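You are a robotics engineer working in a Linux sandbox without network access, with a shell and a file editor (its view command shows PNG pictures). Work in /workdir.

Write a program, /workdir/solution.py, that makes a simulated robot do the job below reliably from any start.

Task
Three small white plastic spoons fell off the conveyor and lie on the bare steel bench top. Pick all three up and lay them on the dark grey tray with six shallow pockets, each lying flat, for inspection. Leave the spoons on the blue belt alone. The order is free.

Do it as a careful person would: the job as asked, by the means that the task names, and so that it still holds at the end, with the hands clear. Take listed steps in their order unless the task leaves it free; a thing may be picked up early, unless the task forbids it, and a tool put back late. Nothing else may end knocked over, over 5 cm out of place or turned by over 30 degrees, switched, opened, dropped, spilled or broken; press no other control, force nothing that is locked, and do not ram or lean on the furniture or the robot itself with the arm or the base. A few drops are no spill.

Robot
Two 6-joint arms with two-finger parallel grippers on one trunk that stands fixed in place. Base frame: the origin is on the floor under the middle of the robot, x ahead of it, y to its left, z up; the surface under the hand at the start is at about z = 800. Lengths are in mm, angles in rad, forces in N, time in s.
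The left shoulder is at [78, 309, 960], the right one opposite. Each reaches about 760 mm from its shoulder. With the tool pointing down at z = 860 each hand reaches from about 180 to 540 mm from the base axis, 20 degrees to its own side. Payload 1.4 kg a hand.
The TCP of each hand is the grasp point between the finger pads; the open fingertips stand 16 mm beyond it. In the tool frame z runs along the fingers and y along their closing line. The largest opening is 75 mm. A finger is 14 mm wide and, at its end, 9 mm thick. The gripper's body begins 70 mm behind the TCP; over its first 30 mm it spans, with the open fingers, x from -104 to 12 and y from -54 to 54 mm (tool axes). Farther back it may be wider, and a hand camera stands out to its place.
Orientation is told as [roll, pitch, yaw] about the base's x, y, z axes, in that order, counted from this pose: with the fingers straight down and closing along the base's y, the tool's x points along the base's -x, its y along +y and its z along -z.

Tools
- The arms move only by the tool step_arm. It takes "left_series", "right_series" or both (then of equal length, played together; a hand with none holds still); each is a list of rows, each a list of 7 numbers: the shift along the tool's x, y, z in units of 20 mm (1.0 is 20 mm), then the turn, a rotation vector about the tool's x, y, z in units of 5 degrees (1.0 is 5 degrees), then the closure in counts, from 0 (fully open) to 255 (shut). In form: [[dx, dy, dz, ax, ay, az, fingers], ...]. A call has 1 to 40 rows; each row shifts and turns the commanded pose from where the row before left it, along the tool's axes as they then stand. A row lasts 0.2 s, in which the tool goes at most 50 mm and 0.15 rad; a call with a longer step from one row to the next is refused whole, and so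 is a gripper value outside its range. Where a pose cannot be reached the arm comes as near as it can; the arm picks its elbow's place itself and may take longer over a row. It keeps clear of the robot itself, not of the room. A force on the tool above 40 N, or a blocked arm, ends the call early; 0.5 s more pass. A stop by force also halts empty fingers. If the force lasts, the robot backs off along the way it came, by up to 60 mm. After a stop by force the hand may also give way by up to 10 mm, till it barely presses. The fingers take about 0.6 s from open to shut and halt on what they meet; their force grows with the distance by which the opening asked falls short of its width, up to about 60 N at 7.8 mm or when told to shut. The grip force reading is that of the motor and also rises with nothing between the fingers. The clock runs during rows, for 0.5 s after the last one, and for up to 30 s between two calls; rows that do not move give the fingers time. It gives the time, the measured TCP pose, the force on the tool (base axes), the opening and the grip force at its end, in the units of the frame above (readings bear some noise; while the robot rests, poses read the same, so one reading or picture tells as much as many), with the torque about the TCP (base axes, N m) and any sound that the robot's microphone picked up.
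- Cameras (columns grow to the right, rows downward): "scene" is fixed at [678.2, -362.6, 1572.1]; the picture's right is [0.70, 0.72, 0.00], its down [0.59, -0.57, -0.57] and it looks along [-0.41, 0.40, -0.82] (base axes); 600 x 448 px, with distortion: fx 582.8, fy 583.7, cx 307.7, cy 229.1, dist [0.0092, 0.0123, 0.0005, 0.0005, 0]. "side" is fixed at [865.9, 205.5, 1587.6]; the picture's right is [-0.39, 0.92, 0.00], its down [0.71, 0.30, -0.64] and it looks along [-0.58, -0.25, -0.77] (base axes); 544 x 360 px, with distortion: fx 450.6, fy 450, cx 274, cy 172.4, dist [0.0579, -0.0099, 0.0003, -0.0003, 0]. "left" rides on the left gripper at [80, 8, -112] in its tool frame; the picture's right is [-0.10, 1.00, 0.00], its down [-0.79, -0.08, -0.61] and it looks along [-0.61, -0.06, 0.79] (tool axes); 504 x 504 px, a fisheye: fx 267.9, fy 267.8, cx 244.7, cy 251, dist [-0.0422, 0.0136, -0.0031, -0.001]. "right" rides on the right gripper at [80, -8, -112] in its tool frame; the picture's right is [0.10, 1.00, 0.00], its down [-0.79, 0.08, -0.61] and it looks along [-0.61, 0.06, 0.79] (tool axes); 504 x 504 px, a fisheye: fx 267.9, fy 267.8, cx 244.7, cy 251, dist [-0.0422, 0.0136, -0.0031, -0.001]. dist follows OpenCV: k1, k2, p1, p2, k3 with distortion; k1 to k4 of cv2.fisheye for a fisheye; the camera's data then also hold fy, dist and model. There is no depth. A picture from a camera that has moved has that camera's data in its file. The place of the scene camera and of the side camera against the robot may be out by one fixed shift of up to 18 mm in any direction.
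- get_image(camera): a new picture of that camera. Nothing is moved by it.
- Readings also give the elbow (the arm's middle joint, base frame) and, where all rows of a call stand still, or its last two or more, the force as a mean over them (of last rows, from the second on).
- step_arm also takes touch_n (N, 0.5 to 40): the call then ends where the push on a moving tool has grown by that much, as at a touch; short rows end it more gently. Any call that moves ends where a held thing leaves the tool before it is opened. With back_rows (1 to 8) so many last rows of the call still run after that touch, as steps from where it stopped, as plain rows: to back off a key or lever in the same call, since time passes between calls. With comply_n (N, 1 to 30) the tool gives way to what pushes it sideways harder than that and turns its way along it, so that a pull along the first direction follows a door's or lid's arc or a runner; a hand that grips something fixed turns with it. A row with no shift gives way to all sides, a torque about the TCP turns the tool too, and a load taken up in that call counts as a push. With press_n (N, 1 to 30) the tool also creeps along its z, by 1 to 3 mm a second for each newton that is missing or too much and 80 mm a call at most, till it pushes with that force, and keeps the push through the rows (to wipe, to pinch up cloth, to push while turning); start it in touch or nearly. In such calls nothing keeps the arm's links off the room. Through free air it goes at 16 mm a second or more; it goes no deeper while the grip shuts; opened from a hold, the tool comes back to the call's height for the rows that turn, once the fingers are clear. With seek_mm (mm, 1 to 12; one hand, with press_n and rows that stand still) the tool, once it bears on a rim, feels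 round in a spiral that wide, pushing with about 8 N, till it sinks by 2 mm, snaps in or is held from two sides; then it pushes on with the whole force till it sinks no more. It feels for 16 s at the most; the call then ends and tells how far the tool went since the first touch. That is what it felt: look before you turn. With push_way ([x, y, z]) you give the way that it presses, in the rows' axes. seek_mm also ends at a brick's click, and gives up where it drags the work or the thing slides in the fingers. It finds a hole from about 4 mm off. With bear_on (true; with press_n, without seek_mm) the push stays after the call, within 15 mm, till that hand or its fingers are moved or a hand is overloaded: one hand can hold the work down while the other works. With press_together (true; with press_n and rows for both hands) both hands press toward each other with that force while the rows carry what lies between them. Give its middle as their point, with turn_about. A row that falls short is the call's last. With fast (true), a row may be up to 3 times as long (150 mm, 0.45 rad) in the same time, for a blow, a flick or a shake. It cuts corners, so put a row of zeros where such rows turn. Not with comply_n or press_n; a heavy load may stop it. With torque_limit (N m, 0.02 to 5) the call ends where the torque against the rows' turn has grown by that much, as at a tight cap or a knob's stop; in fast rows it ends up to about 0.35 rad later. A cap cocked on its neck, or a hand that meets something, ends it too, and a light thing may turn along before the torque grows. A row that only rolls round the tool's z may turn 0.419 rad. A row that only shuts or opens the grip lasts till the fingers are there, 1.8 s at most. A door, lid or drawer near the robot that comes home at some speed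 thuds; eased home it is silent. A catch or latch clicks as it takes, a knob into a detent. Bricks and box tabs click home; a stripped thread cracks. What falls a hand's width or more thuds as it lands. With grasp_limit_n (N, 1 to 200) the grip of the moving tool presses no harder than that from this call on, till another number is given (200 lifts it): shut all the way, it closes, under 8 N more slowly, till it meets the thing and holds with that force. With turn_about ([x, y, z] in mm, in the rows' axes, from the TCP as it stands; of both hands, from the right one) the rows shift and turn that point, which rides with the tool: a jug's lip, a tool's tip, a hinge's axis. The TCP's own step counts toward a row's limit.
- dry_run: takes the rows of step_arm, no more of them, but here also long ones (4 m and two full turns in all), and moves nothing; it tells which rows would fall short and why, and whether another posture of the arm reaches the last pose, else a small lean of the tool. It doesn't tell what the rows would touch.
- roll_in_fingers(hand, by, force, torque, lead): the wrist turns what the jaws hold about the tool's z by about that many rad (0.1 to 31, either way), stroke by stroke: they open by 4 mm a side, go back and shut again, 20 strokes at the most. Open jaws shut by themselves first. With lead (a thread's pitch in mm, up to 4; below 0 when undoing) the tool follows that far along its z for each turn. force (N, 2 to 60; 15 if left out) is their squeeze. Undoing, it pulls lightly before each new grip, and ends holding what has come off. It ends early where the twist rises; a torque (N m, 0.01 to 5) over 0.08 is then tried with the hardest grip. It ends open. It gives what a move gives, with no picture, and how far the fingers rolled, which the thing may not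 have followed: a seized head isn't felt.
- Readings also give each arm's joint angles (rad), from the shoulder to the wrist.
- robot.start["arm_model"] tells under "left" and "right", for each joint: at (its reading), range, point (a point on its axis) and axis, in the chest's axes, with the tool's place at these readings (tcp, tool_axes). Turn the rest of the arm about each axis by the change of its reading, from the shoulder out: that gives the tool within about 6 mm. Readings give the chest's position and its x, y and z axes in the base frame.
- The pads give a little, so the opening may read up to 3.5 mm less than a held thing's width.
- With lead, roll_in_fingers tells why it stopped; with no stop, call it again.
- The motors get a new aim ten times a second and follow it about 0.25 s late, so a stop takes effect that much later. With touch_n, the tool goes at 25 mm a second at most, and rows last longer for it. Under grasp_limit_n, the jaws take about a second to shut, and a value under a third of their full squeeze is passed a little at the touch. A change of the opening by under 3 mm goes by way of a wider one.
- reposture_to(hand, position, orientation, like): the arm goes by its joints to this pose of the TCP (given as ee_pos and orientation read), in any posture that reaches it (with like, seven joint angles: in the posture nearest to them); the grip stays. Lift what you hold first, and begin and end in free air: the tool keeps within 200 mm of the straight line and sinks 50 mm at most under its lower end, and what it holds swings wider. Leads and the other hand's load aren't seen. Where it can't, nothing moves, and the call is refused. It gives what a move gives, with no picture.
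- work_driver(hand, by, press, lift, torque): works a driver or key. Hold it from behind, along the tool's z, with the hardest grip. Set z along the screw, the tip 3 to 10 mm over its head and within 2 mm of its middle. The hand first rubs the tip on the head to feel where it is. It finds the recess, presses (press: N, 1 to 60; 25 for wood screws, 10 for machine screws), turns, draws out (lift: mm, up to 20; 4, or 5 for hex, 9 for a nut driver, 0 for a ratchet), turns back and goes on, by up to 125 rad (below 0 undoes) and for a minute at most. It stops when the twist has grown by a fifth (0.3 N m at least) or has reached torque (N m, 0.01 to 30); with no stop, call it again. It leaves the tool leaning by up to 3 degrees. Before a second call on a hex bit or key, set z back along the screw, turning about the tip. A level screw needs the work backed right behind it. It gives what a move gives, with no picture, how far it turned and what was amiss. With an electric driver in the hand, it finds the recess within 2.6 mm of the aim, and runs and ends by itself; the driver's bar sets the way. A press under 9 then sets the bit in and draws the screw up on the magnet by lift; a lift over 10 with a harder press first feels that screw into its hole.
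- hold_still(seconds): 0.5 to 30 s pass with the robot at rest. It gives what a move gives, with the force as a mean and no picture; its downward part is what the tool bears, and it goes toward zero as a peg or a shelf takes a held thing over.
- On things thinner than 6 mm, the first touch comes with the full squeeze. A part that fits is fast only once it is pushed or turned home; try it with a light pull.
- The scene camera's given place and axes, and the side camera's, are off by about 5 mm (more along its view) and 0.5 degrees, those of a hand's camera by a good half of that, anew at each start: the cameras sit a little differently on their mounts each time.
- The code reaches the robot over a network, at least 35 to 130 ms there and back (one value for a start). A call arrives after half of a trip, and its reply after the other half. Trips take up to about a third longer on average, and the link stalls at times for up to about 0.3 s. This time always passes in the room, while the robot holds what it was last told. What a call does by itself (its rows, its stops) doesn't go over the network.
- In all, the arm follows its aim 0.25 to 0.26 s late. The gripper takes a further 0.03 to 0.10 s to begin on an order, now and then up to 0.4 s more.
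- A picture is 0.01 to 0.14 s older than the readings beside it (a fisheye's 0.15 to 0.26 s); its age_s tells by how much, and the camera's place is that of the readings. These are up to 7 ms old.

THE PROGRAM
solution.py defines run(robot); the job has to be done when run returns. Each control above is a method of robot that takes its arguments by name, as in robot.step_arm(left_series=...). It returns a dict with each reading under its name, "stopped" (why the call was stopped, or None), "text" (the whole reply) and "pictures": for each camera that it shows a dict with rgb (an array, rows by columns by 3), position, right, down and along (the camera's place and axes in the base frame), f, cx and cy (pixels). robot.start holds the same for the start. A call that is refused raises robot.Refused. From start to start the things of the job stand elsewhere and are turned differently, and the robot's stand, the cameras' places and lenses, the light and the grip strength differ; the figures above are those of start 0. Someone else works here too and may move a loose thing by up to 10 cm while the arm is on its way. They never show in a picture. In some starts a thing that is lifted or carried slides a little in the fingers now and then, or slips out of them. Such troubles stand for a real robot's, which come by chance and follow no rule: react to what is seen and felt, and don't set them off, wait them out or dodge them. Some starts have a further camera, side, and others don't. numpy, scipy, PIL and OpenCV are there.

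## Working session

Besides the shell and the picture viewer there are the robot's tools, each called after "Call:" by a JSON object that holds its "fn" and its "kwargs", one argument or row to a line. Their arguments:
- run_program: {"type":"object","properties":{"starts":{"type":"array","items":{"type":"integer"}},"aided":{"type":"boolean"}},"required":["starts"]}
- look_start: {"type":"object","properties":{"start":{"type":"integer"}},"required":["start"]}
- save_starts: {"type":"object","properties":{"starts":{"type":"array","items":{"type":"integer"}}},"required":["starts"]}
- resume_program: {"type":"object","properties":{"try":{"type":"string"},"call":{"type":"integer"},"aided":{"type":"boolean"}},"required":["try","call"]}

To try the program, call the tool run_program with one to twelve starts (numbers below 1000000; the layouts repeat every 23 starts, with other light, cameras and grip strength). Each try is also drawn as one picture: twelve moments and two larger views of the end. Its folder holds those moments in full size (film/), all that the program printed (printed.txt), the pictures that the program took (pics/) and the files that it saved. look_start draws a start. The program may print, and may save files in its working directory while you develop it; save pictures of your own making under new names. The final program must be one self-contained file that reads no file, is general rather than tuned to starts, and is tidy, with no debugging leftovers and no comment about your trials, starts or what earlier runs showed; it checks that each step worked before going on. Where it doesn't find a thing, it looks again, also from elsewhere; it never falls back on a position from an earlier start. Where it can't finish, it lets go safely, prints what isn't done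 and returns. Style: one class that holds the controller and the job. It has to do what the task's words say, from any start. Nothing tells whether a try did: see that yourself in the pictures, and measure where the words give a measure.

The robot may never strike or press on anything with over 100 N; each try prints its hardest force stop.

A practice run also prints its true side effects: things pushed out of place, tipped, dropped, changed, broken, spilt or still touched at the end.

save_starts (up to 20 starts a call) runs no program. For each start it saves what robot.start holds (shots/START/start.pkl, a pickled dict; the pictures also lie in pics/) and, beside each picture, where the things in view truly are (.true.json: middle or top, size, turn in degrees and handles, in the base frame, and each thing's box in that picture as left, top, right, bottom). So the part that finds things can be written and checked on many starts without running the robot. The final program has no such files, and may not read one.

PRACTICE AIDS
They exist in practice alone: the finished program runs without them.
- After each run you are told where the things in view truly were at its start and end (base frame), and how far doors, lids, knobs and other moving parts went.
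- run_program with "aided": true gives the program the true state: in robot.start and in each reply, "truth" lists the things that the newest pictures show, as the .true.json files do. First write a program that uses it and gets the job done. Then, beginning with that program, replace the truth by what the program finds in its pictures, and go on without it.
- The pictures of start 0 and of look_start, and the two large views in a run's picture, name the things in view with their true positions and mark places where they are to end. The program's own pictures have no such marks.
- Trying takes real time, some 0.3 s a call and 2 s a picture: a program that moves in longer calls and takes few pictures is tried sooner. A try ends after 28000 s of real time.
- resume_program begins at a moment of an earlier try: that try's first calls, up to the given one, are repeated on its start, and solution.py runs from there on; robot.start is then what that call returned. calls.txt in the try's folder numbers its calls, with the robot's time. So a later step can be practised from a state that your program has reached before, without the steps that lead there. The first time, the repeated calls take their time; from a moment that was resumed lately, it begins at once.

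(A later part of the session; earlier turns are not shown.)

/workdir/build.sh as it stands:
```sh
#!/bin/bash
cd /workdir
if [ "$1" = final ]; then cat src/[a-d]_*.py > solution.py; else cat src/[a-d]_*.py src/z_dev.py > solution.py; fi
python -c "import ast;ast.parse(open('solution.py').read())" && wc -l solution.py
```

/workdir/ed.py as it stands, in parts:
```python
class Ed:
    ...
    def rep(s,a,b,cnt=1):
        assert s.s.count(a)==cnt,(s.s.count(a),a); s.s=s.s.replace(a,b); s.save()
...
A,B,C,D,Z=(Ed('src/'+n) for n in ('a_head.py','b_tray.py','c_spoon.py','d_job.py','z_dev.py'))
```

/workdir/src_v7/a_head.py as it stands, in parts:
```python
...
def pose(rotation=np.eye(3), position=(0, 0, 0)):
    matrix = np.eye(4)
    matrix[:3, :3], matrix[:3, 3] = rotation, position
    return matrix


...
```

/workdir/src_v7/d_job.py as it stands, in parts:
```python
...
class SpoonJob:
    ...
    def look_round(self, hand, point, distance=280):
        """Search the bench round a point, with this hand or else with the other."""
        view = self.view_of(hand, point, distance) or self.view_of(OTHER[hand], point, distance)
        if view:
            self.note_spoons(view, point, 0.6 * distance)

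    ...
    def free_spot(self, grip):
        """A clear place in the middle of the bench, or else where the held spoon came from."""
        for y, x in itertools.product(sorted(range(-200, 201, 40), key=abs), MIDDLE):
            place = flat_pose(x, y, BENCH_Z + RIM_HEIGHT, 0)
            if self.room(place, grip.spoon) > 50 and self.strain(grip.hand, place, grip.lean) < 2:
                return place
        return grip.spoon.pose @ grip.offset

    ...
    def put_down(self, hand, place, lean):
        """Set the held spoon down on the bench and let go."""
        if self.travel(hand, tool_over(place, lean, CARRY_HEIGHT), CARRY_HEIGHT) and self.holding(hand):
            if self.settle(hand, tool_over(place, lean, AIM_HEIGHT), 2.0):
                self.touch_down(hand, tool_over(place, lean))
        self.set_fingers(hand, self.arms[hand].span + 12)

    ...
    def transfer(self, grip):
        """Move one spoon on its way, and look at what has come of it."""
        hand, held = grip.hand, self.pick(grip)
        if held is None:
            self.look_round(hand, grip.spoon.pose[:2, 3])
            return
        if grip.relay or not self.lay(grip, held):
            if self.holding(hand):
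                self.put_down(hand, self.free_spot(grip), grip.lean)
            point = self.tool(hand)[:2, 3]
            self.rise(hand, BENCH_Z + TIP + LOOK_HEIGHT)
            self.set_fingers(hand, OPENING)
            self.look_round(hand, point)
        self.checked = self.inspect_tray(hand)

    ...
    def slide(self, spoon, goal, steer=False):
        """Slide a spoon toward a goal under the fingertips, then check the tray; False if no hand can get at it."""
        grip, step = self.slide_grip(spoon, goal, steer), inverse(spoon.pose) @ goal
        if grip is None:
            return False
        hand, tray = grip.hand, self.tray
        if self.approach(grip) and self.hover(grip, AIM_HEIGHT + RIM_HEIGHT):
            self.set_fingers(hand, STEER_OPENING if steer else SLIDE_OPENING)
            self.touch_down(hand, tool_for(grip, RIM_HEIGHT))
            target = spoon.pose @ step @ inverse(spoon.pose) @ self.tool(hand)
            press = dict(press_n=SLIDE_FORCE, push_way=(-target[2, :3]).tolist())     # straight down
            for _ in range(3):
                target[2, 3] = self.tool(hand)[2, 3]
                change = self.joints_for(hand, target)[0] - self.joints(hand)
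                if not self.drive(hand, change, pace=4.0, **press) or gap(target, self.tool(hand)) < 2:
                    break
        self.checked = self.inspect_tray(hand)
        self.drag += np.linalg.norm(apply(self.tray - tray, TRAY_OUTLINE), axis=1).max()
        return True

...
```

```bash
cd /workdir; sed -n 30,66p runs/039_start13/trace.txt | cut -c1-220; sed -n 84,96p runs/039_start13/calls.txt | cut -c1-200; cat t66.py
```

```text
     match 0.62 (329.5 -199.2 812.6 57) moved (0.8 -0.0 0.0 -3)
[64-66 t117 cpu0.0] set_fingers right 0 -> 24.8 f 12.4 at (326.9 -198.1 818.1 60)
[70-71 t126 cpu0.0] set_fingers right 40.0 -> 40.0 f 0.1 at (390.4 -143.6 870.6 -17)
[75-75 t131 cpu7.0] note_spoons (278.8 -69.5 805.5 -143)0.58/0 (370.8 -139.3 805.5 -179)0.50/0F (393.2 14.2 805.5 -113)0.31/0F
DROPPED lean -0.5 (278.8 -69.5 805.5 -143)0.58/0 (370.8 -139.3 805.5 -179)0.50/0F (393.2 14.2 805.5 -113)0.31/0F
[79-79 t145 cpu1.7] note_spoons (273.7 -68.8 805.5 -143)0.68/0 (370.8 -139.3 805.5 -179)0.50/0F (393.2 14.2 805.5 -113)0.31/0F
[79-82 t151 cpu0.0] settle [-0.4  0.5 -1. ] [ 0.1  0.4 -0.1] deg F [-4.2, 4.5, 0.0]
     match 0.74 (273.4 -68.8 805.5 -144) moved (0.2 -0.2 0.0 -1)
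[84-89 t156 cpu0.0] touch_down h 11.6 [ -0.3   1.1 -12. ] [ 1.2  1.7 -0.7] deg F [3.7, -2.1, 4.4]
[92-92 t161 cpu0.0] bumped BUMP [-8.3, 10.2, -6.1] [-0.85, -0.65, 0.03]
[92-92 t161 cpu0.0] bumped BUMP [-8.3, 10.2, -6.1] [-0.85, -0.65, 0.03]
[92-92 t161 cpu0.0] bumped BUMP [-8.3, 10.2, -6.1] [-0.85, -0.65, 0.03]
[91-92 t161 cpu0.0] go FAILED left (295.3 -71.7 966.9 -58) [-9.6 22.8 41.7] [ -1.7 -23.3 -59.6] deg
[94-94 t162 cpu6.6] note_spoons (273.8 -68.1 805.5 -145)0.46/0 (370.8 -139.3 805.5 -179)0.50/0F (393.2 14.2 805.5 -113)0.31/0F
DROPPED lean -0.5 (273.8 -68.1 805.5 -145)0.46/0 (370.8 -139.3 805.5 -179)0.50/0F (393.2 14.2 805.5 -113)0.31/0F
[98-98 t173 cpu1.7] note_spoons (273.7 -68.7 805.5 -143)0.68/0 (370.8 -139.3 805.5 -179)0.50/0F (393.2 14.2 805.5 -113)0.31/0F
[98-100 t178 cpu0.0] settle [0.5 0.5 0.9] [ 0.2  0.2 -0.6] deg F [-0.7, 0.8, 1.1]
     match 0.67 (273.8 -69.1 805.5 -143) moved (0.2 0.4 0.0 -0)
[102-106 t182 cpu0.0] touch_down h 11.4 [  1.4   0.1 -11.3] [ 1.   1.3 -0.5] deg F [-5.4, 6.5, 4.1]
[109-109 t186 cpu0.0] bumped BUMP [-8.1, 8.4, -5.0] [-0.77, -0.55, 0.02]
[109-109 t186 cpu0.0] bumped BUMP [-8.1, 8.4, -5.0] [-0.77, -0.55, 0.02]
[109-109 t186 cpu0.0] bumped BUMP [-8.1, 8.4, -5.0] [-0.77, -0.55, 0.02]
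[108-109 t186 cpu0.0] go FAILED left (295.6 -72.0 966.9 -58) [-2.3 17.8 48.3] [ -4.1 -23.6 -60.3] deg
[111-111 t187 cpu6.4] note_spoons (273.8 -67.7 805.5 -146)0.45/0 (370.8 -139.3 805.5 -179)0.50/0F (393.2 14.2 805.5 -113)0.31/0F
DROPPED lean -0.5 (273.8 -67.7 805.5 -146)0.45/0 (370.8 -139.3 805.5 -179)0.50/0F (393.2 14.2 805.5 -113)0.31/0F
[115-115 t198 cpu1.7] note_spoons (273.5 -68.5 805.5 -143)0.66/0 (370.8 -139.3 805.5 -179)0.50/0F (393.2 14.2 805.5 -113)0.31/0F
[115-117 t203 cpu0.0] settle [ 0.9 -0.3  0. ] [-0.1  0.3 -0.1] deg F [-0.6, -0.4, 1.8]
     match 0.75 (273.6 -69.3 805.5 -143) moved (0.4 0.7 0.0 1)
[120-124 t208 cpu0.0] touch_down h 11.4 [  0.3  -0.3 -11.6] [ 0.8  1.2 -0.6] deg F [-0.3, 1.5, 3.7]
[127-127 t213 cpu0.0] bumped BUMP [-8.9, 10.3, -6.8] [-0.93, -0.68, 0.04]
[127-127 t213 cpu0.0] bumped BUMP [-8.9, 10.3, -6.8] [-0.93, -0.68, 0.04]
[127-127 t213 cpu0.0] bumped BUMP [-8.9, 10.3, -6.8] [-0.93, -0.68, 0.04]
[126-127 t213 cpu0.0] go FAILED left (295.4 -72.2 966.9 -58) [-5.9 22.  48.8] [ -3.2 -23.1 -60.1] deg
[129-129 t214 cpu6.3] note_spoons (273.8 -67.6 805.5 -146)0.42/0 (370.8 -139.3 805.5 -179)0.50/0F (393.2 14.2 805.5 -113)0.31/0F
DROPPED lean -0.5 (273.8 -67.6 805.5 -146)0.42/0 (370.8 -139.3 805.5 -179)0.50/0F (393.2 14.2 805.5 -113)0.31/0F
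[129-129 t214 cpu1.8] plan right (370.8 -139.3 805.5 -179) turned 180 lean 0 cost 0.20 STUB
[135-135 t230 cpu1.6] note_spoons (273.8 -67.6 805.5 -146)0.42/0 (367.9 -136.4 805.5 -177)0.52/1F (393.2 14.2 805.5 -113)0.31/0F
84 151.9 s get_image
85 153.0 s step_arm
86 153.8 s step_arm
87 154.5 s step_arm
88 155.3 s step_arm
89 156.1 s step_arm
90 157.8 s step_arm
91 158.6 s step_arm
92 160.6 s step_arm
93 161.6 s hold_still
94 161.7 s get_image
95 170.6 s step_arm
96 171.6 s step_arm
exec(open('dev.py').read()); exec(open('src/d_job.py').read())
L=pickle.load(open('runs/'+sys.argv[1]+'/log.pkl','rb')); h=sys.argv[2]; a,b=map(int,sys.argv[3:5])
n=0
for t,o in L[1:]:
    if t=='drive' and a<=o['n']<=b: print('    want',(o['q']+o['change']).round(3),o['a'],o['k'])
    if t in('view','drive'): continue
    n+=1
    if a<=n<=b and h+'_ee_pos' in o: print(n,t,o['clock'],o[h+'_ee_pos'],o[h+'_orientation'],o[h+'_joint angles'],o[h+'_ft_force'],o[h+'_ft_torque'],o[h+'_elbow'])
```

```bash
cd /workdir; cat t58.py; python t58.py 039_start13 'sample tray'; python t58.py 039_start2 'sample cup'
```

```text
exec(open('dev.py').read())
L=pickle.load(open('runs/'+sys.argv[1]+'/log.pkl','rb')); name=sys.argv[2]; last=None; n=0
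for t,o in L:
    if t=='drive': d=o
    if 'truth' in o:
        c=[x for x in o['truth'] if x['name']==name]
        if c and c[0]['centre']!=last:
            last=c[0]['centre']; print(o.get('clock'),t,last)
    if t=='drive' and len(sys.argv)>3 and int(sys.argv[3])<=o['n']<=int(sys.argv[4]): print(o['n'],o['hand'],o['t0'][:3,3].round(),o['t1'][:3,3].round(),round(math.degrees(heading(o['t1']))))
0.0 start [342.0, 67.0, 805.0]
468.4 step_arm [344.0, 74.0, 805.0]
0.0 start [535.0, 350.0, 828.0]
203.9 step_arm [536.0, 350.0, 828.0]
204.7 step_arm [536.0, 350.0, 827.0]
207.0 step_arm [536.0, 350.0, 828.0]
211.1 step_arm [535.0, 356.0, 828.0]
213.5 step_arm [533.0, 355.0, 828.0]
```

```bash
cd /workdir; python t66.py 039_start13 left 88 97; python t58.py 039_start2 'sample cup' 150 175 | head -30; grep -n 't20[0-9]\|t21[0-4]' runs/039_start2/trace.txt | cut -c1-200
```

```text
88 step_arm 155.3 [282.2, -91.4, 826.1] [-0.129, 0.48, 0.605] [0.791, 0.789, 0.0, 1.518, 0.78, 1.077, 1.442] [6.0, -3.6, 5.2] [0.61, -0.14, -0.09] [205.2, 153.5, 1146.0]
    want [0.792 0.791 1.527 0.769 1.086 1.441] () {'pace': 6.0}
89 step_arm 156.1 [282.2, -91.2, 826.6] [-0.133, 0.478, 0.604] [0.791, 0.785, 0.0, 1.522, 0.777, 1.079, 1.442] [3.7, -2.1, 4.4] [0.34, -0.04, 0.01] [203.7, 155.5, 1146.5]
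    want [0.791 0.789 1.516 0.783 1.077 1.442] () {'pace': 6.0}
90 step_arm 157.8 [279.5, -89.6, 889.9] [-0.127, 0.468, 0.6] [0.796, 0.679, 0.0, 1.431, 0.979, 1.091, 1.44] [-0.5, 1.1, -2.3] [-0.12, -0.01, -0.02] [190.7, 169.1, 1162.4]
    want [0.791 0.673 1.405 1.006 1.079 1.442] (15.0,) {}
91 step_arm 158.6 [282.7, -90.1, 899.4] [-0.133, 0.471, 0.608] [0.791, 0.672, 0.0, 1.407, 1.005, 1.086, 1.443] [3.4, -2.1, -1.6] [0.03, -0.06, -0.04] [188.5, 169.5, 1166.8]
    want [0.791 0.673 1.405 1.006 1.079 1.442] (15.0,) {}
92 step_arm 160.6 [310.8, -119.4, 928.9] [-0.232, 0.132, 0.061] [0.878, 0.939, 0.0, 0.709, 1.382, 1.328, 0.969] [-8.3, 10.2, -6.1] [-0.85, -0.65, 0.03] [208.9, 121.8, 1115.9]
    want [1.028 0.725 0.855 1.284 1.569 0.049] (30.0,) {}
93 hold_still 161.6 [310.8, -119.5, 929.0] [-0.232, 0.132, 0.061] [0.878, 0.939, 0.0, 0.707, 1.381, 1.328, 0.969] [-6.9, 7.8, -4.9] [-0.86, -0.67, 0.03] [208.9, 121.8, 1115.9]
95 step_arm 170.6 [255.0, -54.2, 872.0] [0.09, 0.487, 0.667] [0.782, 0.714, 0.0, 1.457, 1.134, 1.103, 1.388] [5.8, -4.8, -0.5] [0.06, -0.03, -0.06] [197.4, 163.2, 1159.4]
    want [0.787 0.755 1.395 0.988 1.077 1.403] (30.0,) {}
96 step_arm 171.6 [282.1, -89.0, 870.7] [-0.099, 0.483, 0.588] [0.787, 0.749, 0.0, 1.395, 0.991, 1.079, 1.401] [-6.2, 7.1, 0.5] [0.02, -0.06, -0.06] [201.3, 157.5, 1153.5]
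    want [0.787 0.755 1.395 0.988 1.077 1.403] (30.0,) {}
97 hold_still 172.6 [282.4, -89.0, 870.8] [-0.1, 0.484, 0.586] [0.787, 0.749, 0.0, 1.395, 0.99, 1.079, 1.401] [-4.4, 3.1, 0.2] [0.03, -0.07, -0.01] [203.4, 159.7, 1152.6]
0.0 start [535.0, 350.0, 828.0]
203.9 step_arm [536.0, 350.0, 828.0]
204.7 step_arm [536.0, 350.0, 827.0]
207.0 step_arm [536.0, 350.0, 828.0]
211.1 step_arm [535.0, 356.0, 828.0]
213.5 step_arm [533.0, 355.0, 828.0]
150 right [ 478. -247.  817.] [ 478. -247.  818.] 107
155 right [ 478. -248.  817.] [ 476. -248.  851.] 107
156 right [ 476. -248.  851.] [ 397. -119.  866.] -17
157 right [ 397. -119.  866.] [ 391. -116.  865.] -16
159 right [ 391. -115.  865.] [ 396. -120.  905.] -18
160 right [ 396. -120.  905.] [ 424. -119.  966.] 27
163 right [ 424. -119.  966.] [ 250. -329.  993.] 0
164 left [250. 330. 993.] [446. 255. 869.] 17
167 left [447. 255. 869.] [444. 254. 838.] 16
168 left [444. 254. 838.] [444. 254. 830.] 16
169 left [444. 254. 830.] [444. 253. 830.] 17
173 left [444. 252. 830.] [443. 252. 825.] 17
174 left [443. 252. 825.] [445. 253. 822.] 17
175 left [445. 253. 822.] [445. 251. 819.] 17
50:[113-122 t208 cpu0.1] touch_down h 1.4 [-0.8 -0.5 -1.9] [-0.3  2.5 -0.1] deg F [-3.4, -1.1, 1.3]
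52:[124-126 t212 cpu0.0] set_fingers left 0 -> 24.7 f 13.7 at (430.0 344.3 817.6 16)
```

```bash
cd /workdir; cat ed.py; python - <<'E'
from ed import *
D.rep('''        if held is None:
            self.look_round(hand, grip.spoon.pose[:2, 3])''','''        if held is None:
            print("A spoon could not be taken where it was seen; looking again.")
            self.look_round(hand, grip.spoon.pose[:2, 3])''')
D.rep('''                self.put_down(hand, self.free_spot(grip), grip.lean)
            point''','''                print("Setting a spoon down on the bench, to take it anew.")
                self.put_down(hand, self.free_spot(grip), grip.lean)
            else:
                print("A spoon slipped out of the fingers; looking for it.")
            point''')
D.rep('''        hand, tray = grip.hand, self.tray
''','''        print("Sliding a spoon that lies badly.")
        hand, tray = grip.hand, self.tray
''')
E
./build.sh; grep -n 'print(' src/d_job.py
```

```text
class Ed:
    def __init__(s,p): s.p=p; s.s=open(p).read()
    def rep(s,a,b,cnt=1):
        assert s.s.count(a)==cnt,(s.s.count(a),a); s.s=s.s.replace(a,b); s.save()
    def between(s,a,b,new):
        i=s.s.index(a); j=s.s.index(b,i); s.s=s.s[:i]+new+s.s[j:]; s.save()
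    def save(s): open(s.p,'w').write(s.s)
A,B,C,D,Z=(Ed('src/'+n) for n in ('a_head.py','b_tray.py','c_spoon.py','d_job.py','z_dev.py'))
1399 solution.py
382:        feet = footprint(place, OPENING)
542:            print("A spoon could not be taken where it was seen; looking again.")
547:                print("Setting a spoon down on the bench, to take it anew.")
550:                print("A spoon slipped out of the fingers; looking for it.")
564:            from_rim = min(map(self.off_tray, footprint(spoon.pose @ offset, SLIDE_OPENING)))
578:        print("Sliding a spoon that lies badly.")
665:            print(f"The robot refused a move: {refusal}")
673:            print("Not done: the tray could not be " + ("found." if self.tray is None else "checked."))
675:            print("Done: all three spoons lie flat in pockets of the tray.")
677:            print(f"Not done: {len(self.laid)} of {SPOONS} spoons lie on the tray, {seated} of them flat in a pocket.")
```

Call:
{"fn": "run_program", "kwargs": {
  "starts": [300,301,302,303,304,305,306,307,308,309,310,311]
}}

```text
start 300: the simulator could not run this start; take another

start 301: the simulator could not run this start; take another

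start 302: the simulator could not run this start; take another

start 303: the simulator could not run this start; take another

start 304: the simulator could not run this start; take another

start 305: the simulator could not run this start; take another

start 306: the simulator could not run this start; take another

start 307: the simulator could not run this start; take another

start 308: the simulator could not run this start; take another

start 309: the simulator could not run this start; take another

start 310: the simulator could not run this start; take another

start 311: the simulator could not run this start; take another
```

```bash
cd /workdir; df -h /workdir /tmp | cat; du -sh runs shots pics 2>/dev/null; ls runs | tail -15; free -g | head -2; python -c "
import runpy; m=runpy.run_path('solution.py'); print('loads ok', 'run' in m)"; ps aux --sort=-%cpu | head -5 | cut -c1-160
```

```text
Filesystem      Size  Used Avail Use% Mounted on
/dev/vda        252G  6.5G   75G   8% /
/dev/vda        252G  6.5G   75G   8% /
4.9G	runs
92M	shots
4.0K	pics
039_start16
039_start19
039_start2
040_start300
040_start301
040_start302
040_start303
040_start304
040_start305
040_start306
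040_start307
040_start308
040_start309
040_start310
040_start311
               total        used        free      shared  buff/cache   available
Mem:               3           0           3           0           0           3
loads ok True
USER       PID %CPU %MEM    VSZ   RSS TTY      STAT START   TIME COMMAND
root      4909  0.4  0.0      0     0 ?        I    20:47   0:08 [kdamond.0]
root         1  0.3  0.3  63396 12372 ?        S<Ll 16:30   0:54 /process_api --firecracker-init --addr 0.0.0.0:2024 --max-ws-buffer-size 32768 --block-local-co
root        41  0.0  0.0      0     0 ?        SN   16:30   0:17 [khugepaged]
```

```bash
cd /workdir; ls -la runs/040_start300 runs/040_start311; for f in runs/040_start300/*.txt; do echo "-- $f"; tail -5 $f; done
```

```text
runs/040_start300:
total 92
drwxr-xr-x   4 agent agent  4096 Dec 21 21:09 .
drwxr-xr-x 172 agent agent  4096 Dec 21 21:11 ..
drwxr-xr-x   2 agent agent  4096 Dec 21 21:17 .link
drwxr-xr-x   2 agent agent  4096 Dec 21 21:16 pics
-rw-r--r--   1 agent agent     0 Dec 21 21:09 printed.txt
-rw-r--r--   1 agent agent 74681 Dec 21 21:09 solution.py

runs/040_start311:
total 92
drwxr-xr-x   4 agent agent  4096 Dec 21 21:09 .
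drwxr-xr-x 172 agent agent  4096 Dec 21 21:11 ..
drwxr-xr-x   2 agent agent  4096 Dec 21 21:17 .link
drwxr-xr-x   2 agent agent  4096 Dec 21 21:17 pics
-rw-r--r--   1 agent agent     0 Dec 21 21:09 printed.txt
-rw-r--r--   1 agent agent 74681 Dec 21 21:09 solution.py
-- runs/040_start300/printed.txt
```

Call:
{"fn": "run_program", "kwargs": {
  "starts": [312]
}}

```text
start 312: the program ran to its end; ended at 221 s after 144 calls; force stops 0; side effects: none; picture: runs/041_start312/film.png
truly, at the start (base frame, mm): plastic spoon middle [317.0, 291.0, 803.0], turned -99.0 degrees; sample tray middle [342.0, 67.0, 805.0], turned 157.0 degrees; plastic spoon middle [340.0, -209.0, 803.0], turned 59.0 degrees; plastic spoon middle [285.0, -120.0, 803.0], turned -132.0 degrees; sample cup middle [521.0, 400.0, 828.0], turned -90.0 degrees; catch tray middle [654.0, -71.0, 825.0], turned -90.0 degrees; scrap cup middle [575.0, -385.0, 828.0], turned -90.0 degrees; measuring wheel middle [715.0, 94.0, 932.0], turned to -0.0 degrees (shut 0.0, open 360.0); tare key middle [508.0, 507.0, 836.0], slid to -0.0 (shut 0.0, open 2.0); encoder arm middle [731.0, 131.0, 929.0], turned to -0.0 degrees (shut 0.0, open 100.0); tub lid middle [646.0, 405.0, 856.0], turned -90.0 degrees; batch tub middle [646.0, 405.0, 829.0], turned -90.0 degrees
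truly, at the end (base frame, mm): plastic spoon middle [391.0, 88.0, 808.0], turned 157.0 degrees; sample tray middle [342.0, 67.0, 805.0], turned 157.0 degrees; plastic spoon middle [360.0, 17.0, 808.0], turned -23.0 degrees; plastic spoon middle [294.0, 46.0, 808.0], turned 160.0 degrees; sample cup middle [521.0, 400.0, 828.0], turned -90.0 degrees; tare key middle [508.0, 507.0, 836.0], slid to -0.0 (shut 0.0, open 2.0); scrap cup middle [575.0, -385.0, 828.0], turned -90.0 degrees; start button middle [572.0, -505.0, 874.0], slid to -0.0 (shut 0.0, open 4.0); tub lid middle [646.0, 405.0, 856.0], turned -90.0 degrees; stop button middle [572.0, -575.0, 874.0], slid to -0.0 (shut 0.0, open 4.0); bench scale middle [576.0, 550.0, 821.0], turned -90.0 degrees; batch tub middle [646.0, 405.0, 829.0], turned -90.0 degrees; speed dial middle [645.0, -505.0, 883.0], turned to 0.0 degrees (shut 0.0, open 120.0)
truly, parts that move: measuring wheel turns from 0 (shut) to 360 (open) degrees: -0 at the start, -0 to -0 on the way, -0 at the end; tare key slides from 0 (shut) to 2 (open) mm: -0 at the start, -0 to -0 on the way, -0 at the end; encoder arm turns from 0 (shut) to 100 (open) degrees: -0 at the start, -0 to -0 on the way, -0 at the end; start button slides from 0 (shut) to 4 (open) mm: -0 at the start, -0 to -0 on the way, -0 at the end; stop button slides from 0 (shut) to 4 (open) mm: -0 at the start, -0 to -0 on the way, -0 at the end; speed dial turns from 0 (shut) to 120 (open) degrees: 0 at the start, 0 to 0 on the way, 0 at the end
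Done: all three spoons lie flat in pockets of the tray.
```

Call:
{"fn": "run_program", "kwargs": {
  "starts": [313,314,315,316,317,318,319,320,321,322,323]
}}

```text
start 313: the program ran to its end; ended at 237 s after 146 calls; force stops 0; side effects: none; picture: runs/042_start313/film.png
truly, at the start (base frame, mm): plastic spoon middle [341.0, 210.0, 803.0], turned -131.0 degrees; sample tray middle [381.0, -8.0, 805.0], turned -33.0 degrees; plastic spoon middle [528.0, -102.0, 803.0], turned 105.0 degrees; plastic spoon middle [387.0, -236.0, 803.0], turned 12.0 degrees; sample cup middle [567.0, 350.0, 828.0], turned -90.0 degrees; tare key middle [554.0, 457.0, 836.0], slid to -0.0 (shut 0.0, open 2.0)
truly, at the end (base frame, mm): plastic spoon middle [373.0, 43.0, 808.0], turned 148.0 degrees; sample tray middle [381.0, -8.0, 805.0], turned -33.0 degrees; plastic spoon middle [390.0, -59.0, 808.0], turned -31.0 degrees; plastic spoon middle [410.0, -28.0, 808.0], turned -32.0 degrees; sample cup middle [567.0, 350.0, 828.0], turned -90.0 degrees; tare key middle [554.0, 457.0, 836.0], slid to -0.0 (shut 0.0, open 2.0); scrap cup middle [625.0, -435.0, 828.0], turned -90.0 degrees; bench scale middle [622.0, 500.0, 821.0], turned -90.0 degrees; start button middle [622.0, -555.0, 874.0], slid to -0.0 (shut 0.0, open 4.0)
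truly, parts that move: tare key slides from 0 (shut) to 2 (open) mm: -0 at the start, -0 to -0 on the way, -0 at the end; encoder arm turns from 0 (shut) to 100 (open) degrees: -0 at the start, -0 to -0 on the way, -0 at the end; measuring wheel turns from 0 (shut) to 360 (open) degrees: -0 at the start, -0 to -0 on the way, -0 at the end; start button slides from 0 (shut) to 4 (open) mm: -0 at the start, -0 to -0 on the way, -0 at the end; speed dial turns from 0 (shut) to 120 (open) degrees: 0 at the start, 0 to 0 on the way, 0 at the end
Done: all three spoons lie flat in pockets of the tray.

start 314: the program ran to its end; ended at 226 s after 148 calls; force stops 0; side effects: none; picture: runs/042_start314/film.png
truly, at the start (base frame, mm): plastic spoon middle [332.0, 113.0, 803.0], turned -24.0 degrees; sample tray middle [357.0, -36.0, 805.0], turned 135.0 degrees; plastic spoon middle [461.0, -191.0, 803.0], turned -39.0 degrees; plastic spoon middle [337.0, -204.0, 803.0], turned -159.0 degrees; scrap cup middle [575.0, -435.0, 828.0], turned -90.0 degrees; catch tray middle [654.0, -121.0, 825.0], turned -90.0 degrees; start button middle [572.0, -555.0, 874.0], slid to -0.0 (shut 0.0, open 4.0); sample cup middle [523.0, 350.0, 828.0], turned -90.0 degrees; scorched spoon middle [664.0, -456.0, 807.0], turned 86.0 degrees
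truly, at the end (base frame, mm): plastic spoon middle [358.0, 18.0, 808.0], turned -47.0 degrees; sample tray middle [357.0, -36.0, 805.0], turned 135.0 degrees; plastic spoon middle [304.0, -36.0, 808.0], turned 139.0 degrees; plastic spoon middle [356.0, -88.0, 808.0], turned 135.0 degrees; sample cup middle [523.0, 350.0, 828.0], turned -90.0 degrees; tare key middle [510.0, 457.0, 836.0], slid to -0.0 (shut 0.0, open 2.0); scrap cup middle [575.0, -435.0, 828.0], turned -90.0 degrees; start button middle [572.0, -555.0, 874.0], slid to -0.0 (shut 0.0, open 4.0); bench scale middle [578.0, 500.0, 821.0], turned -90.0 degrees; tub lid middle [648.0, 355.0, 856.0], turned -90.0 degrees; batch tub middle [648.0, 355.0, 829.0], turned -90.0 degrees; stop button middle [572.0, -625.0, 874.0], slid to -0.0 (shut 0.0, open 4.0)
truly, parts that move: start button slides from 0 (shut) to 4 (open) mm: -0 at the start, -0 to -0 on the way, -0 at the end; tare key slides from 0 (shut) to 2 (open) mm: -0 at the start, -0 to -0 on the way, -0 at the end; encoder arm turns from 0 (shut) to 100 (open) degrees: -0 at the start, -0 to -0 on the way, -0 at the end; measuring wheel turns from 0 (shut) to 360 (open) degrees: -0 at the start, -0 to -0 on the way, -0 at the end; speed dial turns from 0 (shut) to 120 (open) degrees: 0 at the start, 0 to 0 on the way, 0 at the end; stop button slides from 0 (shut) to 4 (open) mm: -0 at the start, -0 to -0 on the way, -0 at the end
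Done: all three spoons lie flat in pockets of the tray.

start 315: the program ran to its end; ended at 231 s after 147 calls; force stops 0; side effects: none; picture: runs/042_start315/film.png
truly, at the start (base frame, mm): plastic spoon middle [527.0, 224.0, 803.0], turned 16.0 degrees; sample tray middle [503.0, -108.0, 805.0], turned 6.0 degrees; plastic spoon middle [431.0, -288.0, 803.0], turned -114.0 degrees; plastic spoon middle [338.0, -137.0, 803.0], turned 134.0 degrees; tare key middle [587.0, 407.0, 836.0], slid to -0.0 (shut 0.0, open 2.0); sample cup middle [600.0, 300.0, 828.0], turned -90.0 degrees; bench scale middle [655.0, 450.0, 821.0], turned -90.0 degrees; batch card middle [605.0, 625.0, 801.0], turned -86.0 degrees; scrap cup middle [625.0, -485.0, 828.0], turned -90.0 degrees
truly, at the end (base frame, mm): plastic spoon middle [464.0, -73.0, 808.0], turned 5.0 degrees; sample tray middle [503.0, -108.0, 805.0], turned 6.0 degrees; plastic spoon middle [468.0, -112.0, 808.0], turned -176.0 degrees; plastic spoon middle [472.0, -150.0, 808.0], turned -174.0 degrees; tare key middle [587.0, 407.0, 836.0], slid to -0.0 (shut 0.0, open 2.0); sample cup middle [600.0, 300.0, 828.0], turned -90.0 degrees; scrap cup middle [625.0, -485.0, 828.0], turned -90.0 degrees
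truly, parts that move: tare key slides from 0 (shut) to 2 (open) mm: -0 at the start, -0 to -0 on the way, -0 at the end; encoder arm turns from 0 (shut) to 100 (open) degrees: -0 at the start, -0 to -0 on the way, -0 at the end; measuring wheel turns from 0 (shut) to 360 (open) degrees: -0 at the start, -0 to -0 on the way, -0 at the end; start button slides from 0 (shut) to 4 (open) mm: -0 at the start, -0 to -0 on the way, -0 at the end; speed dial turns from 0 (shut) to 120 (open) degrees: 0 at the start, 0 to 0 on the way, 0 at the end; stop button slides from 0 (shut) to 4 (open) mm: -0 at the start, -0 to -0 on the way, -0 at the end
Done: all three spoons lie flat in pockets of the tray.

start 316: the program ran to its end; ended at 286 s after 171 calls; force stops 0; side effects: none; picture: runs/042_start316/film.png
truly, at the start (base frame, mm): plastic spoon middle [350.0, 135.0, 803.0], turned 110.0 degrees; sample tray middle [323.0, -30.0, 805.0], turned 73.0 degrees; plastic spoon middle [271.0, -306.0, 803.0], turned 97.0 degrees; plastic spoon middle [287.0, -172.0, 803.0], turned -98.0 degrees; tare key middle [473.0, 407.0, 836.0], slid to -0.0 (shut 0.0, open 2.0); sample cup middle [486.0, 300.0, 828.0], turned -90.0 degrees; bench scale middle [541.0, 450.0, 821.0], turned -90.0 degrees; batch card middle [491.0, 625.0, 801.0], turned -86.0 degrees; tub lid middle [611.0, 305.0, 856.0], turned -90.0 degrees; scrap cup middle [525.0, -485.0, 828.0], turned -90.0 degrees; catch tray middle [604.0, -171.0, 825.0], turned -90.0 degrees; batch tub middle [611.0, 305.0, 829.0], turned -90.0 degrees; pre-inked stamp middle [601.0, 650.0, 838.0], turned -90.0 degrees; marker pen middle [651.0, 570.0, 809.0], turned -10.0 degrees; plastic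 spoon middle [717.0, -159.0, 903.0], turned -125.0 degrees; start button middle [522.0, -605.0, 874.0], slid to -0.0 (shut 0.0, open 4.0)
truly, at the end (base frame, mm): plastic spoon middle [275.0, -53.0, 808.0], turned 75.0 degrees; sample tray middle [323.0, -30.0, 805.0], turned 73.0 degrees; plastic spoon middle [332.0, 4.0, 808.0], turned -105.0 degrees; plastic spoon middle [296.0, 16.0, 808.0], turned -107.0 degrees; tare key middle [473.0, 407.0, 836.0], slid to -0.0 (shut 0.0, open 2.0); sample cup middle [486.0, 300.0, 828.0], turned -90.0 degrees; scrap cup middle [525.0, -485.0, 828.0], turned -90.0 degrees; bench scale middle [541.0, 450.0, 821.0], turned -90.0 degrees; tub lid middle [611.0, 305.0, 856.0], turned -90.0 degrees; batch tub middle [611.0, 305.0, 829.0], turned -90.0 degrees; start button middle [522.0, -605.0, 874.0], slid to -0.0 (shut 0.0, open 4.0); batch card middle [491.0, 625.0, 801.0], turned -86.0 degrees; catch tray middle [604.0, -171.0, 825.0], turned -90.0 degrees; scorched spoon middle [614.0, -506.0, 807.0], turned 86.0 degrees
truly, parts that move: tare key slides from 0 (shut) to 2 (open) mm: -0 at the start, -0 to -0 on the way, -0 at the end; start button slides from 0 (shut) to 4 (open) mm: -0 at the start, -0 to -0 on the way, -0 at the end; encoder arm turns from 0 (shut) to 100 (open) degrees: -0 at the start, -0 to -0 on the way, -0 at the end; measuring wheel turns from 0 (shut) to 360 (open) degrees: -0 at the start, -0 to -0 on the way, -0 at the end; pressure knob turns from 0 (shut) to 180 (open) degrees: 180 at the start, 180 to 180 on the way, 180 at the end; speed dial turns from 0 (shut) to 120 (open) degrees: 0 at the start, 0 to 0 on the way, 0 at the end; stop button slides from 0 (shut) to 4 (open) mm: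 -0 at the start, -0 to -0 on the way, -0 at the end
Done: all three spoons lie flat in pockets of the tray.

start 317: the program ran to its end; ended at 239 s after 160 calls; force stops 0; side effects: none; picture: runs/042_start317/film.png
truly, at the start (base frame, mm): plastic spoon middle [403.0, 229.0, 803.0], turned -117.0 degrees; sample tray middle [387.0, -1.0, 805.0], turned -10.0 degrees; plastic spoon middle [497.0, -137.0, 803.0], turned -25.0 degrees; plastic spoon middle [360.0, -236.0, 803.0], turned -114.0 degrees; tare key middle [562.0, 434.0, 836.0], slid to -0.0 (shut 0.0, open 2.0); catch tray middle [654.0, -171.0, 825.0], turned -90.0 degrees; sample cup middle [575.0, 327.0, 828.0], turned -90.0 degrees; scrap cup middle [575.0, -485.0, 828.0], turned -90.0 degrees; bench scale middle [630.0, 477.0, 821.0], turned -90.0 degrees; batch card middle [580.0, 652.0, 801.0], turned -86.0 degrees; measuring wheel middle [715.0, -6.0, 932.0], turned to -0.0 degrees (shut 0.0, open 360.0); plastic spoon middle [767.0, -159.0, 903.0], turned -125.0 degrees
truly, at the end (base frame, mm): plastic spoon middle [358.0, 42.0, 808.0], turned 172.0 degrees; sample tray middle [387.0, -1.0, 805.0], turned -10.0 degrees; plastic spoon middle [418.0, -46.0, 808.0], turned -13.0 degrees; plastic spoon middle [344.0, -33.0, 808.0], turned 169.0 degrees; tare key middle [562.0, 434.0, 836.0], slid to -0.0 (shut 0.0, open 2.0); sample cup middle [575.0, 327.0, 828.0], turned -90.0 degrees; scrap cup middle [575.0, -485.0, 828.0], turned -90.0 degrees; start button middle [572.0, -605.0, 874.0], slid to -0.0 (shut 0.0, open 4.0); bench scale middle [630.0, 477.0, 821.0], turned -90.0 degrees
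truly, parts that move: tare key slides from 0 (shut) to 2 (open) mm: -0 at the start, -0 to -0 on the way, -0 at the end; measuring wheel turns from 0 (shut) to 360 (open) degrees: -0 at the start, -0 to -0 on the way, -0 at the end; start button slides from 0 (shut) to 4 (open) mm: -0 at the start, -0 to -0 on the way, -0 at the end; encoder arm turns from 0 (shut) to 100 (open) degrees: -0 at the start, -0 to -0 on the way, -0 at the end
Done: all three spoons lie flat in pockets of the tray.

start 318: the program ran to its end; ended at 244 s after 167 calls; force stops 0; side effects: none; picture: runs/042_start318/film.png
truly, at the start (base frame, mm): plastic spoon middle [425.0, 184.0, 803.0], turned -87.0 degrees; sample tray middle [405.0, 70.0, 805.0], turned -7.0 degrees; plastic spoon middle [348.0, -238.0, 803.0], turned -129.0 degrees; plastic spoon middle [408.0, -53.0, 803.0], turned 88.0 degrees; tare key middle [485.0, 507.0, 836.0], slid to -0.0 (shut 0.0, open 2.0); sample cup middle [498.0, 400.0, 828.0], turned -90.0 degrees; bench scale middle [553.0, 550.0, 821.0], turned -90.0 degrees; catch tray middle [654.0, -71.0, 825.0], turned -90.0 degrees; batch card middle [503.0, 725.0, 801.0], turned -86.0 degrees; tub lid middle [623.0, 405.0, 856.0], turned -90.0 degrees; batch tub middle [623.0, 405.0, 829.0], turned -90.0 degrees; scrap cup middle [575.0, -385.0, 828.0], turned -90.0 degrees; measuring wheel middle [715.0, 94.0, 932.0], turned to -0.0 degrees (shut 0.0, open 360.0)
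truly, at the end (base frame, mm): plastic spoon middle [375.0, 112.0, 808.0], turned -6.0 degrees; sample tray middle [405.0, 70.0, 805.0], turned -7.0 degrees; plastic spoon middle [369.0, 75.0, 808.0], turned 174.0 degrees; plastic spoon middle [366.0, 37.0, 808.0], turned -9.0 degrees; sample cup middle [498.0, 400.0, 828.0], turned -90.0 degrees; tare key middle [485.0, 507.0, 836.0], slid to -0.0 (shut 0.0, open 2.0); scrap cup middle [575.0, -385.0, 828.0], turned -90.0 degrees; start button middle [572.0, -505.0, 874.0], slid to -0.0 (shut 0.0, open 4.0); tub lid middle [623.0, 405.0, 856.0], turned -90.0 degrees; bench scale middle [553.0, 550.0, 821.0], turned -90.0 degrees; batch tub middle [623.0, 405.0, 829.0], turned -90.0 degrees; stop button middle [572.0, -575.0, 874.0], slid to -0.0 (shut 0.0, open 4.0); speed dial middle [645.0, -505.0, 883.0], turned to 0.0 degrees (shut 0.0, open 120.0)
truly, parts that move: tare key slides from 0 (shut) to 2 (open) mm: -0 at the start, -0 to -0 on the way, -0 at the end; measuring wheel turns from 0 (shut) to 360 (open) degrees: -0 at the start, -0 to -0 on the way, -0 at the end; start button slides from 0 (shut) to 4 (open) mm: -0 at the start, -0 to -0 on the way, -0 at the end; stop button slides from 0 (shut) to 4 (open) mm: -0 at the start, -0 to -0 on the way, -0 at the end; speed dial turns from 0 (shut) to 120 (open) degrees: 0 at the start, 0 to 0 on the way, 0 at the end; encoder arm turns from 0 (shut) to 100 (open) degrees: -0 at the start, -0 to -0 on the way, -0 at the end
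Done: all three spoons lie flat in pockets of the tray.

start 319: the program ran to its end; ended at 931 s after 460 calls; force stops 0; side effects: none; picture: runs/042_start319/film.png
truly, at the start (base frame, mm): plastic spoon middle [573.0, 139.0, 803.0], turned -156.0 degrees; sample tray middle [386.0, 27.0, 805.0], turned 179.0 degrees; plastic spoon middle [486.0, -189.0, 803.0], turned -20.0 degrees; plastic spoon middle [364.0, -284.0, 803.0], turned 148.0 degrees; tare key middle [562.0, 439.0, 836.0], slid to -0.0 (shut 0.0, open 2.0); sample cup middle [575.0, 332.0, 828.0], turned -90.0 degrees; bench scale middle [630.0, 482.0, 821.0], turned -90.0 degrees; batch card middle [580.0, 657.0, 801.0], turned -86.0 degrees; catch tray middle [654.0, -171.0, 825.0], turned -90.0 degrees; measuring wheel middle [715.0, -6.0, 932.0], turned to -0.0 degrees (shut 0.0, open 360.0); tub lid middle [700.0, 337.0, 856.0], turned -90.0 degrees
truly, at the end (base frame, mm): plastic spoon middle [660.0, 161.0, 803.0], turned 139.0 degrees; sample tray middle [386.0, 27.0, 805.0], turned 179.0 degrees; plastic spoon middle [423.0, -12.0, 808.0], turned -1.0 degrees; plastic spoon middle [347.0, -11.0, 808.0], turned 178.0 degrees; tare key middle [562.0, 439.0, 836.0], slid to -0.0 (shut 0.0, open 2.0); sample cup middle [575.0, 332.0, 828.0], turned -90.0 degrees; scrap cup middle [575.0, -485.0, 828.0], turned -90.0 degrees; start button middle [572.0, -605.0, 874.0], slid to -0.0 (shut 0.0, open 4.0); bench scale middle [630.0, 482.0, 821.0], turned -90.0 degrees
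truly, parts that move: tare key slides from 0 (shut) to 2 (open) mm: -0 at the start, -0 to -0 on the way, -0 at the end; measuring wheel turns from 0 (shut) to 360 (open) degrees: -0 at the start, -0 to -0 on the way, -0 at the end; start button slides from 0 (shut) to 4 (open) mm: -0 at the start, -0 to -0 on the way, -0 at the end; encoder arm turns from 0 (shut) to 100 (open) degrees: -0 at the start, -0 to -0 on the way, -0 at the end; speed dial turns from 0 (shut) to 120 (open) degrees: 0 at the start, 0 to 0 on the way, 0 at the end; stop button slides from 0 (shut) to 4 (open) mm: -0 at the start, -0 to -0 on the way, -0 at the end; pressure knob turns from 0 (shut) to 180 (open) degrees: 180 at the start, 180 to 180 on the way, 180 at the end; air shut-off valve turns from 0 (shut) to 90 (open) degrees: 90 at the start, 90 to 90 on the way, 90 at the end
Not done: 2 of 3 spoons lie on the tray, 2 of them flat in a pocket.

start 320: the program ran to its end; ended at 271 s after 167 calls; force stops 0; side effects: none; picture: runs/042_start320/film.png
truly, at the start (base frame, mm): plastic spoon middle [361.0, 173.0, 803.0], turned -115.0 degrees; sample tray middle [348.0, -52.0, 805.0], turned -92.0 degrees; plastic spoon middle [487.0, -250.0, 803.0], turned 5.0 degrees; plastic spoon middle [381.0, -271.0, 803.0], turned 16.0 degrees; sample cup middle [525.0, 300.0, 828.0], turned -90.0 degrees; catch tray middle [654.0, -171.0, 825.0], turned -90.0 degrees; measuring wheel middle [715.0, -6.0, 932.0], turned to -0.0 degrees (shut 0.0, open 360.0)
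truly, at the end (base frame, mm): plastic spoon middle [307.0, -90.0, 808.0], turned 89.0 degrees; sample tray middle [348.0, -52.0, 805.0], turned -92.0 degrees; plastic spoon middle [310.0, -16.0, 808.0], turned 89.0 degrees; plastic spoon middle [347.0, -15.0, 808.0], turned 90.0 degrees; tare key middle [512.0, 407.0, 836.0], slid to -0.0 (shut 0.0, open 2.0); sample cup middle [525.0, 300.0, 828.0], turned -90.0 degrees; bench scale middle [580.0, 450.0, 821.0], turned -90.0 degrees; scrap cup middle [575.0, -485.0, 828.0], turned -90.0 degrees; tub lid middle [650.0, 305.0, 856.0], turned -90.0 degrees; batch tub middle [650.0, 305.0, 829.0], turned -90.0 degrees; start button middle [572.0, -605.0, 874.0], slid to -0.0 (shut 0.0, open 4.0); batch card middle [530.0, 625.0, 801.0], turned -86.0 degrees
truly, parts that move: measuring wheel turns from 0 (shut) to 360 (open) degrees: -0 at the start, -0 to -0 on the way, -0 at the end; start button slides from 0 (shut) to 4 (open) mm: -0 at the start, -0 to -0 on the way, -0 at the end; tare key slides from 0 (shut) to 2 (open) mm: -0 at the start, -0 to -0 on the way, -0 at the end; encoder arm turns from 0 (shut) to 100 (open) degrees: -0 at the start, -0 to -0 on the way, -0 at the end; speed dial turns from 0 (shut) to 120 (open) degrees: 0 at the start, 0 to 0 on the way, 0 at the end
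Done: all three spoons lie flat in pockets of the tray.

start 321: the program ran to its end; ended at 454 s after 274 calls; force stops 0; side effects: none; picture: runs/042_start321/film.png
truly, at the start (base frame, mm): plastic spoon middle [466.0, 128.0, 803.0], turned -168.0 degrees; sample tray middle [295.0, 11.0, 805.0], turned 141.0 degrees; plastic spoon middle [399.0, -224.0, 803.0], turned -157.0 degrees; plastic spoon middle [325.0, -260.0, 803.0], turned 146.0 degrees; tare key middle [452.0, 457.0, 836.0], slid to -0.0 (shut 0.0, open 2.0); scrap cup middle [525.0, -435.0, 828.0], turned -90.0 degrees; sample cup middle [465.0, 350.0, 828.0], turned -90.0 degrees; bench scale middle [520.0, 500.0, 821.0], turned -90.0 degrees; catch tray middle [604.0, -121.0, 825.0], turned -90.0 degrees; start button middle [522.0, -555.0, 874.0], slid to -0.0 (shut 0.0, open 4.0); tub lid middle [590.0, 355.0, 856.0], turned -90.0 degrees; scorched spoon middle [614.0, -456.0, 807.0], turned 86.0 degrees; inspection dish middle [645.0, -425.0, 808.0], turned -90.0 degrees; batch tub middle [590.0, 355.0, 829.0], turned -90.0 degrees; scorched spoon middle [679.0, -395.0, 807.0], turned -93.0 degrees; speed dial middle [595.0, -555.0, 883.0], turned to 0.0 degrees (shut 0.0, open 120.0)
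truly, at the end (base frame, mm): plastic spoon middle [349.0, 17.0, 808.0], turned 142.0 degrees; sample tray middle [295.0, 11.0, 805.0], turned 141.0 degrees; plastic spoon middle [241.0, 5.0, 808.0], turned -39.0 degrees; plastic spoon middle [297.0, -41.0, 808.0], turned 143.0 degrees; sample cup middle [465.0, 350.0, 828.0], turned -90.0 degrees; tare key middle [452.0, 457.0, 836.0], slid to -0.0 (shut 0.0, open 2.0); scrap cup middle [525.0, -435.0, 828.0], turned -90.0 degrees; tub lid middle [590.0, 355.0, 856.0], turned -90.0 degrees; bench scale middle [520.0, 500.0, 821.0], turned -90.0 degrees; start button middle [522.0, -555.0, 874.0], slid to -0.0 (shut 0.0, open 4.0); batch tub middle [590.0, 355.0, 829.0], turned -90.0 degrees; stop button middle [522.0, -625.0, 874.0], slid to -0.0 (shut 0.0, open 4.0); speed dial middle [595.0, -555.0, 883.0], turned to 0.0 degrees (shut 0.0, open 120.0); scorched spoon middle [614.0, -456.0, 807.0], turned 86.0 degrees; inspection dish middle [645.0, -425.0, 808.0], turned -90.0 degrees; batch card middle [470.0, 675.0, 801.0], turned -86.0 degrees
truly, parts that move: tare key slides from 0 (shut) to 2 (open) mm: -0 at the start, -0 to -0 on the way, -0 at the end; start button slides from 0 (shut) to 4 (open) mm: -0 at the start, -0 to -0 on the way, -0 at the end; speed dial turns from 0 (shut) to 120 (open) degrees: 0 at the start, 0 to 0 on the way, 0 at the end; stop button slides from 0 (shut) to 4 (open) mm: -0 at the start, -0 to -0 on the way, -0 at the end; encoder arm turns from 0 (shut) to 100 (open) degrees: -0 at the start, -0 to -0 on the way, -0 at the end; measuring wheel turns from 0 (shut) to 360 (open) degrees: -0 at the start, -0 to -0 on the way, -0 at the end
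Done: all three spoons lie flat in pockets of the tray.

start 322: the program ran to its end; ended at 232 s after 148 calls; force stops 0; side effects: none; picture: runs/042_start322/film.png
truly, at the start (base frame, mm): plastic spoon middle [538.0, 152.0, 803.0], turned -21.0 degrees; sample tray middle [432.0, -23.0, 805.0], turned -85.0 degrees; plastic spoon middle [382.0, -265.0, 803.0], turned 163.0 degrees; plastic spoon middle [392.0, -158.0, 803.0], turned 15.0 degrees; tare key middle [533.0, 407.0, 836.0], slid to -0.0 (shut 0.0, open 2.0); sample cup middle [546.0, 300.0, 828.0], turned -90.0 degrees; bench scale middle [601.0, 450.0, 821.0], turned -90.0 degrees; batch card middle [551.0, 625.0, 801.0], turned -86.0 degrees; catch tray middle [704.0, -171.0, 825.0], turned -90.0 degrees; tub lid middle [671.0, 305.0, 856.0], turned -90.0 degrees; scrap cup middle [625.0, -485.0, 828.0], turned -90.0 degrees; batch tub middle [671.0, 305.0, 829.0], turned -90.0 degrees
truly, at the end (base frame, mm): plastic spoon middle [398.0, -62.0, 808.0], turned -85.0 degrees; sample tray middle [432.0, -23.0, 805.0], turned -85.0 degrees; plastic spoon middle [434.0, -59.0, 808.0], turned -85.0 degrees; plastic spoon middle [390.0, 10.0, 808.0], turned 95.0 degrees; tare key middle [533.0, 407.0, 836.0], slid to -0.0 (shut 0.0, open 2.0); sample cup middle [546.0, 300.0, 828.0], turned -90.0 degrees; bench scale middle [601.0, 450.0, 821.0], turned -90.0 degrees; scrap cup middle [625.0, -485.0, 828.0], turned -90.0 degrees
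truly, parts that move: tare key slides from 0 (shut) to 2 (open) mm: -0 at the start, -0 to -0 on the way, -0 at the end; encoder arm turns from 0 (shut) to 100 (open) degrees: -0 at the start, -0 to -0 on the way, -0 at the end; measuring wheel turns from 0 (shut) to 360 (open) degrees: -0 at the start, -0 to -0 on the way, -0 at the end; start button slides from 0 (shut) to 4 (open) mm: -0 at the start, -0 to -0 on the way, -0 at the end
Done: all three spoons lie flat in pockets of the tray.

start 323: the program ran to its end; ended at 246 s after 159 calls; force stops 0; side effects: none; picture: runs/042_start323/film.png
truly, at the start (base frame, mm): plastic spoon middle [303.0, 42.0, 803.0], turned -76.0 degrees; sample tray middle [457.0, 80.0, 805.0], turned 174.0 degrees; plastic spoon middle [402.0, -186.0, 803.0], turned 151.0 degrees; plastic spoon middle [294.0, -184.0, 803.0], turned 162.0 degrees; sample cup middle [560.0, 300.0, 828.0], turned -90.0 degrees; tare key middle [547.0, 407.0, 836.0], slid to -0.0 (shut 0.0, open 2.0); catch tray middle [654.0, -171.0, 825.0], turned -90.0 degrees; tub lid middle [685.0, 305.0, 856.0], turned -90.0 degrees; measuring wheel middle [715.0, -6.0, 932.0], turned to -0.0 degrees (shut 0.0, open 360.0); batch tub middle [685.0, 305.0, 829.0], turned -90.0 degrees; encoder arm middle [731.0, 31.0, 929.0], turned to -0.0 degrees (shut 0.0, open 100.0)
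truly, at the end (base frame, mm): plastic spoon middle [423.0, 121.0, 808.0], turned -3.0 degrees; sample tray middle [457.0, 80.0, 805.0], turned 174.0 degrees; plastic spoon middle [420.0, 44.0, 808.0], turned 177.0 degrees; plastic spoon middle [424.0, 85.0, 808.0], turned 174.0 degrees; tare key middle [547.0, 407.0, 836.0], slid to -0.0 (shut 0.0, open 2.0); sample cup middle [560.0, 300.0, 828.0], turned -90.0 degrees; scrap cup middle [575.0, -485.0, 828.0], turned -90.0 degrees; bench scale middle [615.0, 450.0, 821.0], turned -90.0 degrees; start button middle [572.0, -605.0, 874.0], slid to -0.0 (shut 0.0, open 4.0)
truly, parts that move: tare key slides from 0 (shut) to 2 (open) mm: -0 at the start, -0 to -0 on the way, -0 at the end; measuring wheel turns from 0 (shut) to 360 (open) degrees: -0 at the start, -0 to -0 on the way, -0 at the end; encoder arm turns from 0 (shut) to 100 (open) degrees: -0 at the start, -0 to -0 on the way, -0 at the end; start button slides from 0 (shut) to 4 (open) mm: -0 at the start, -0 to -0 on the way, -0 at the end
Done: all three spoons lie flat in pockets of the tray.
```

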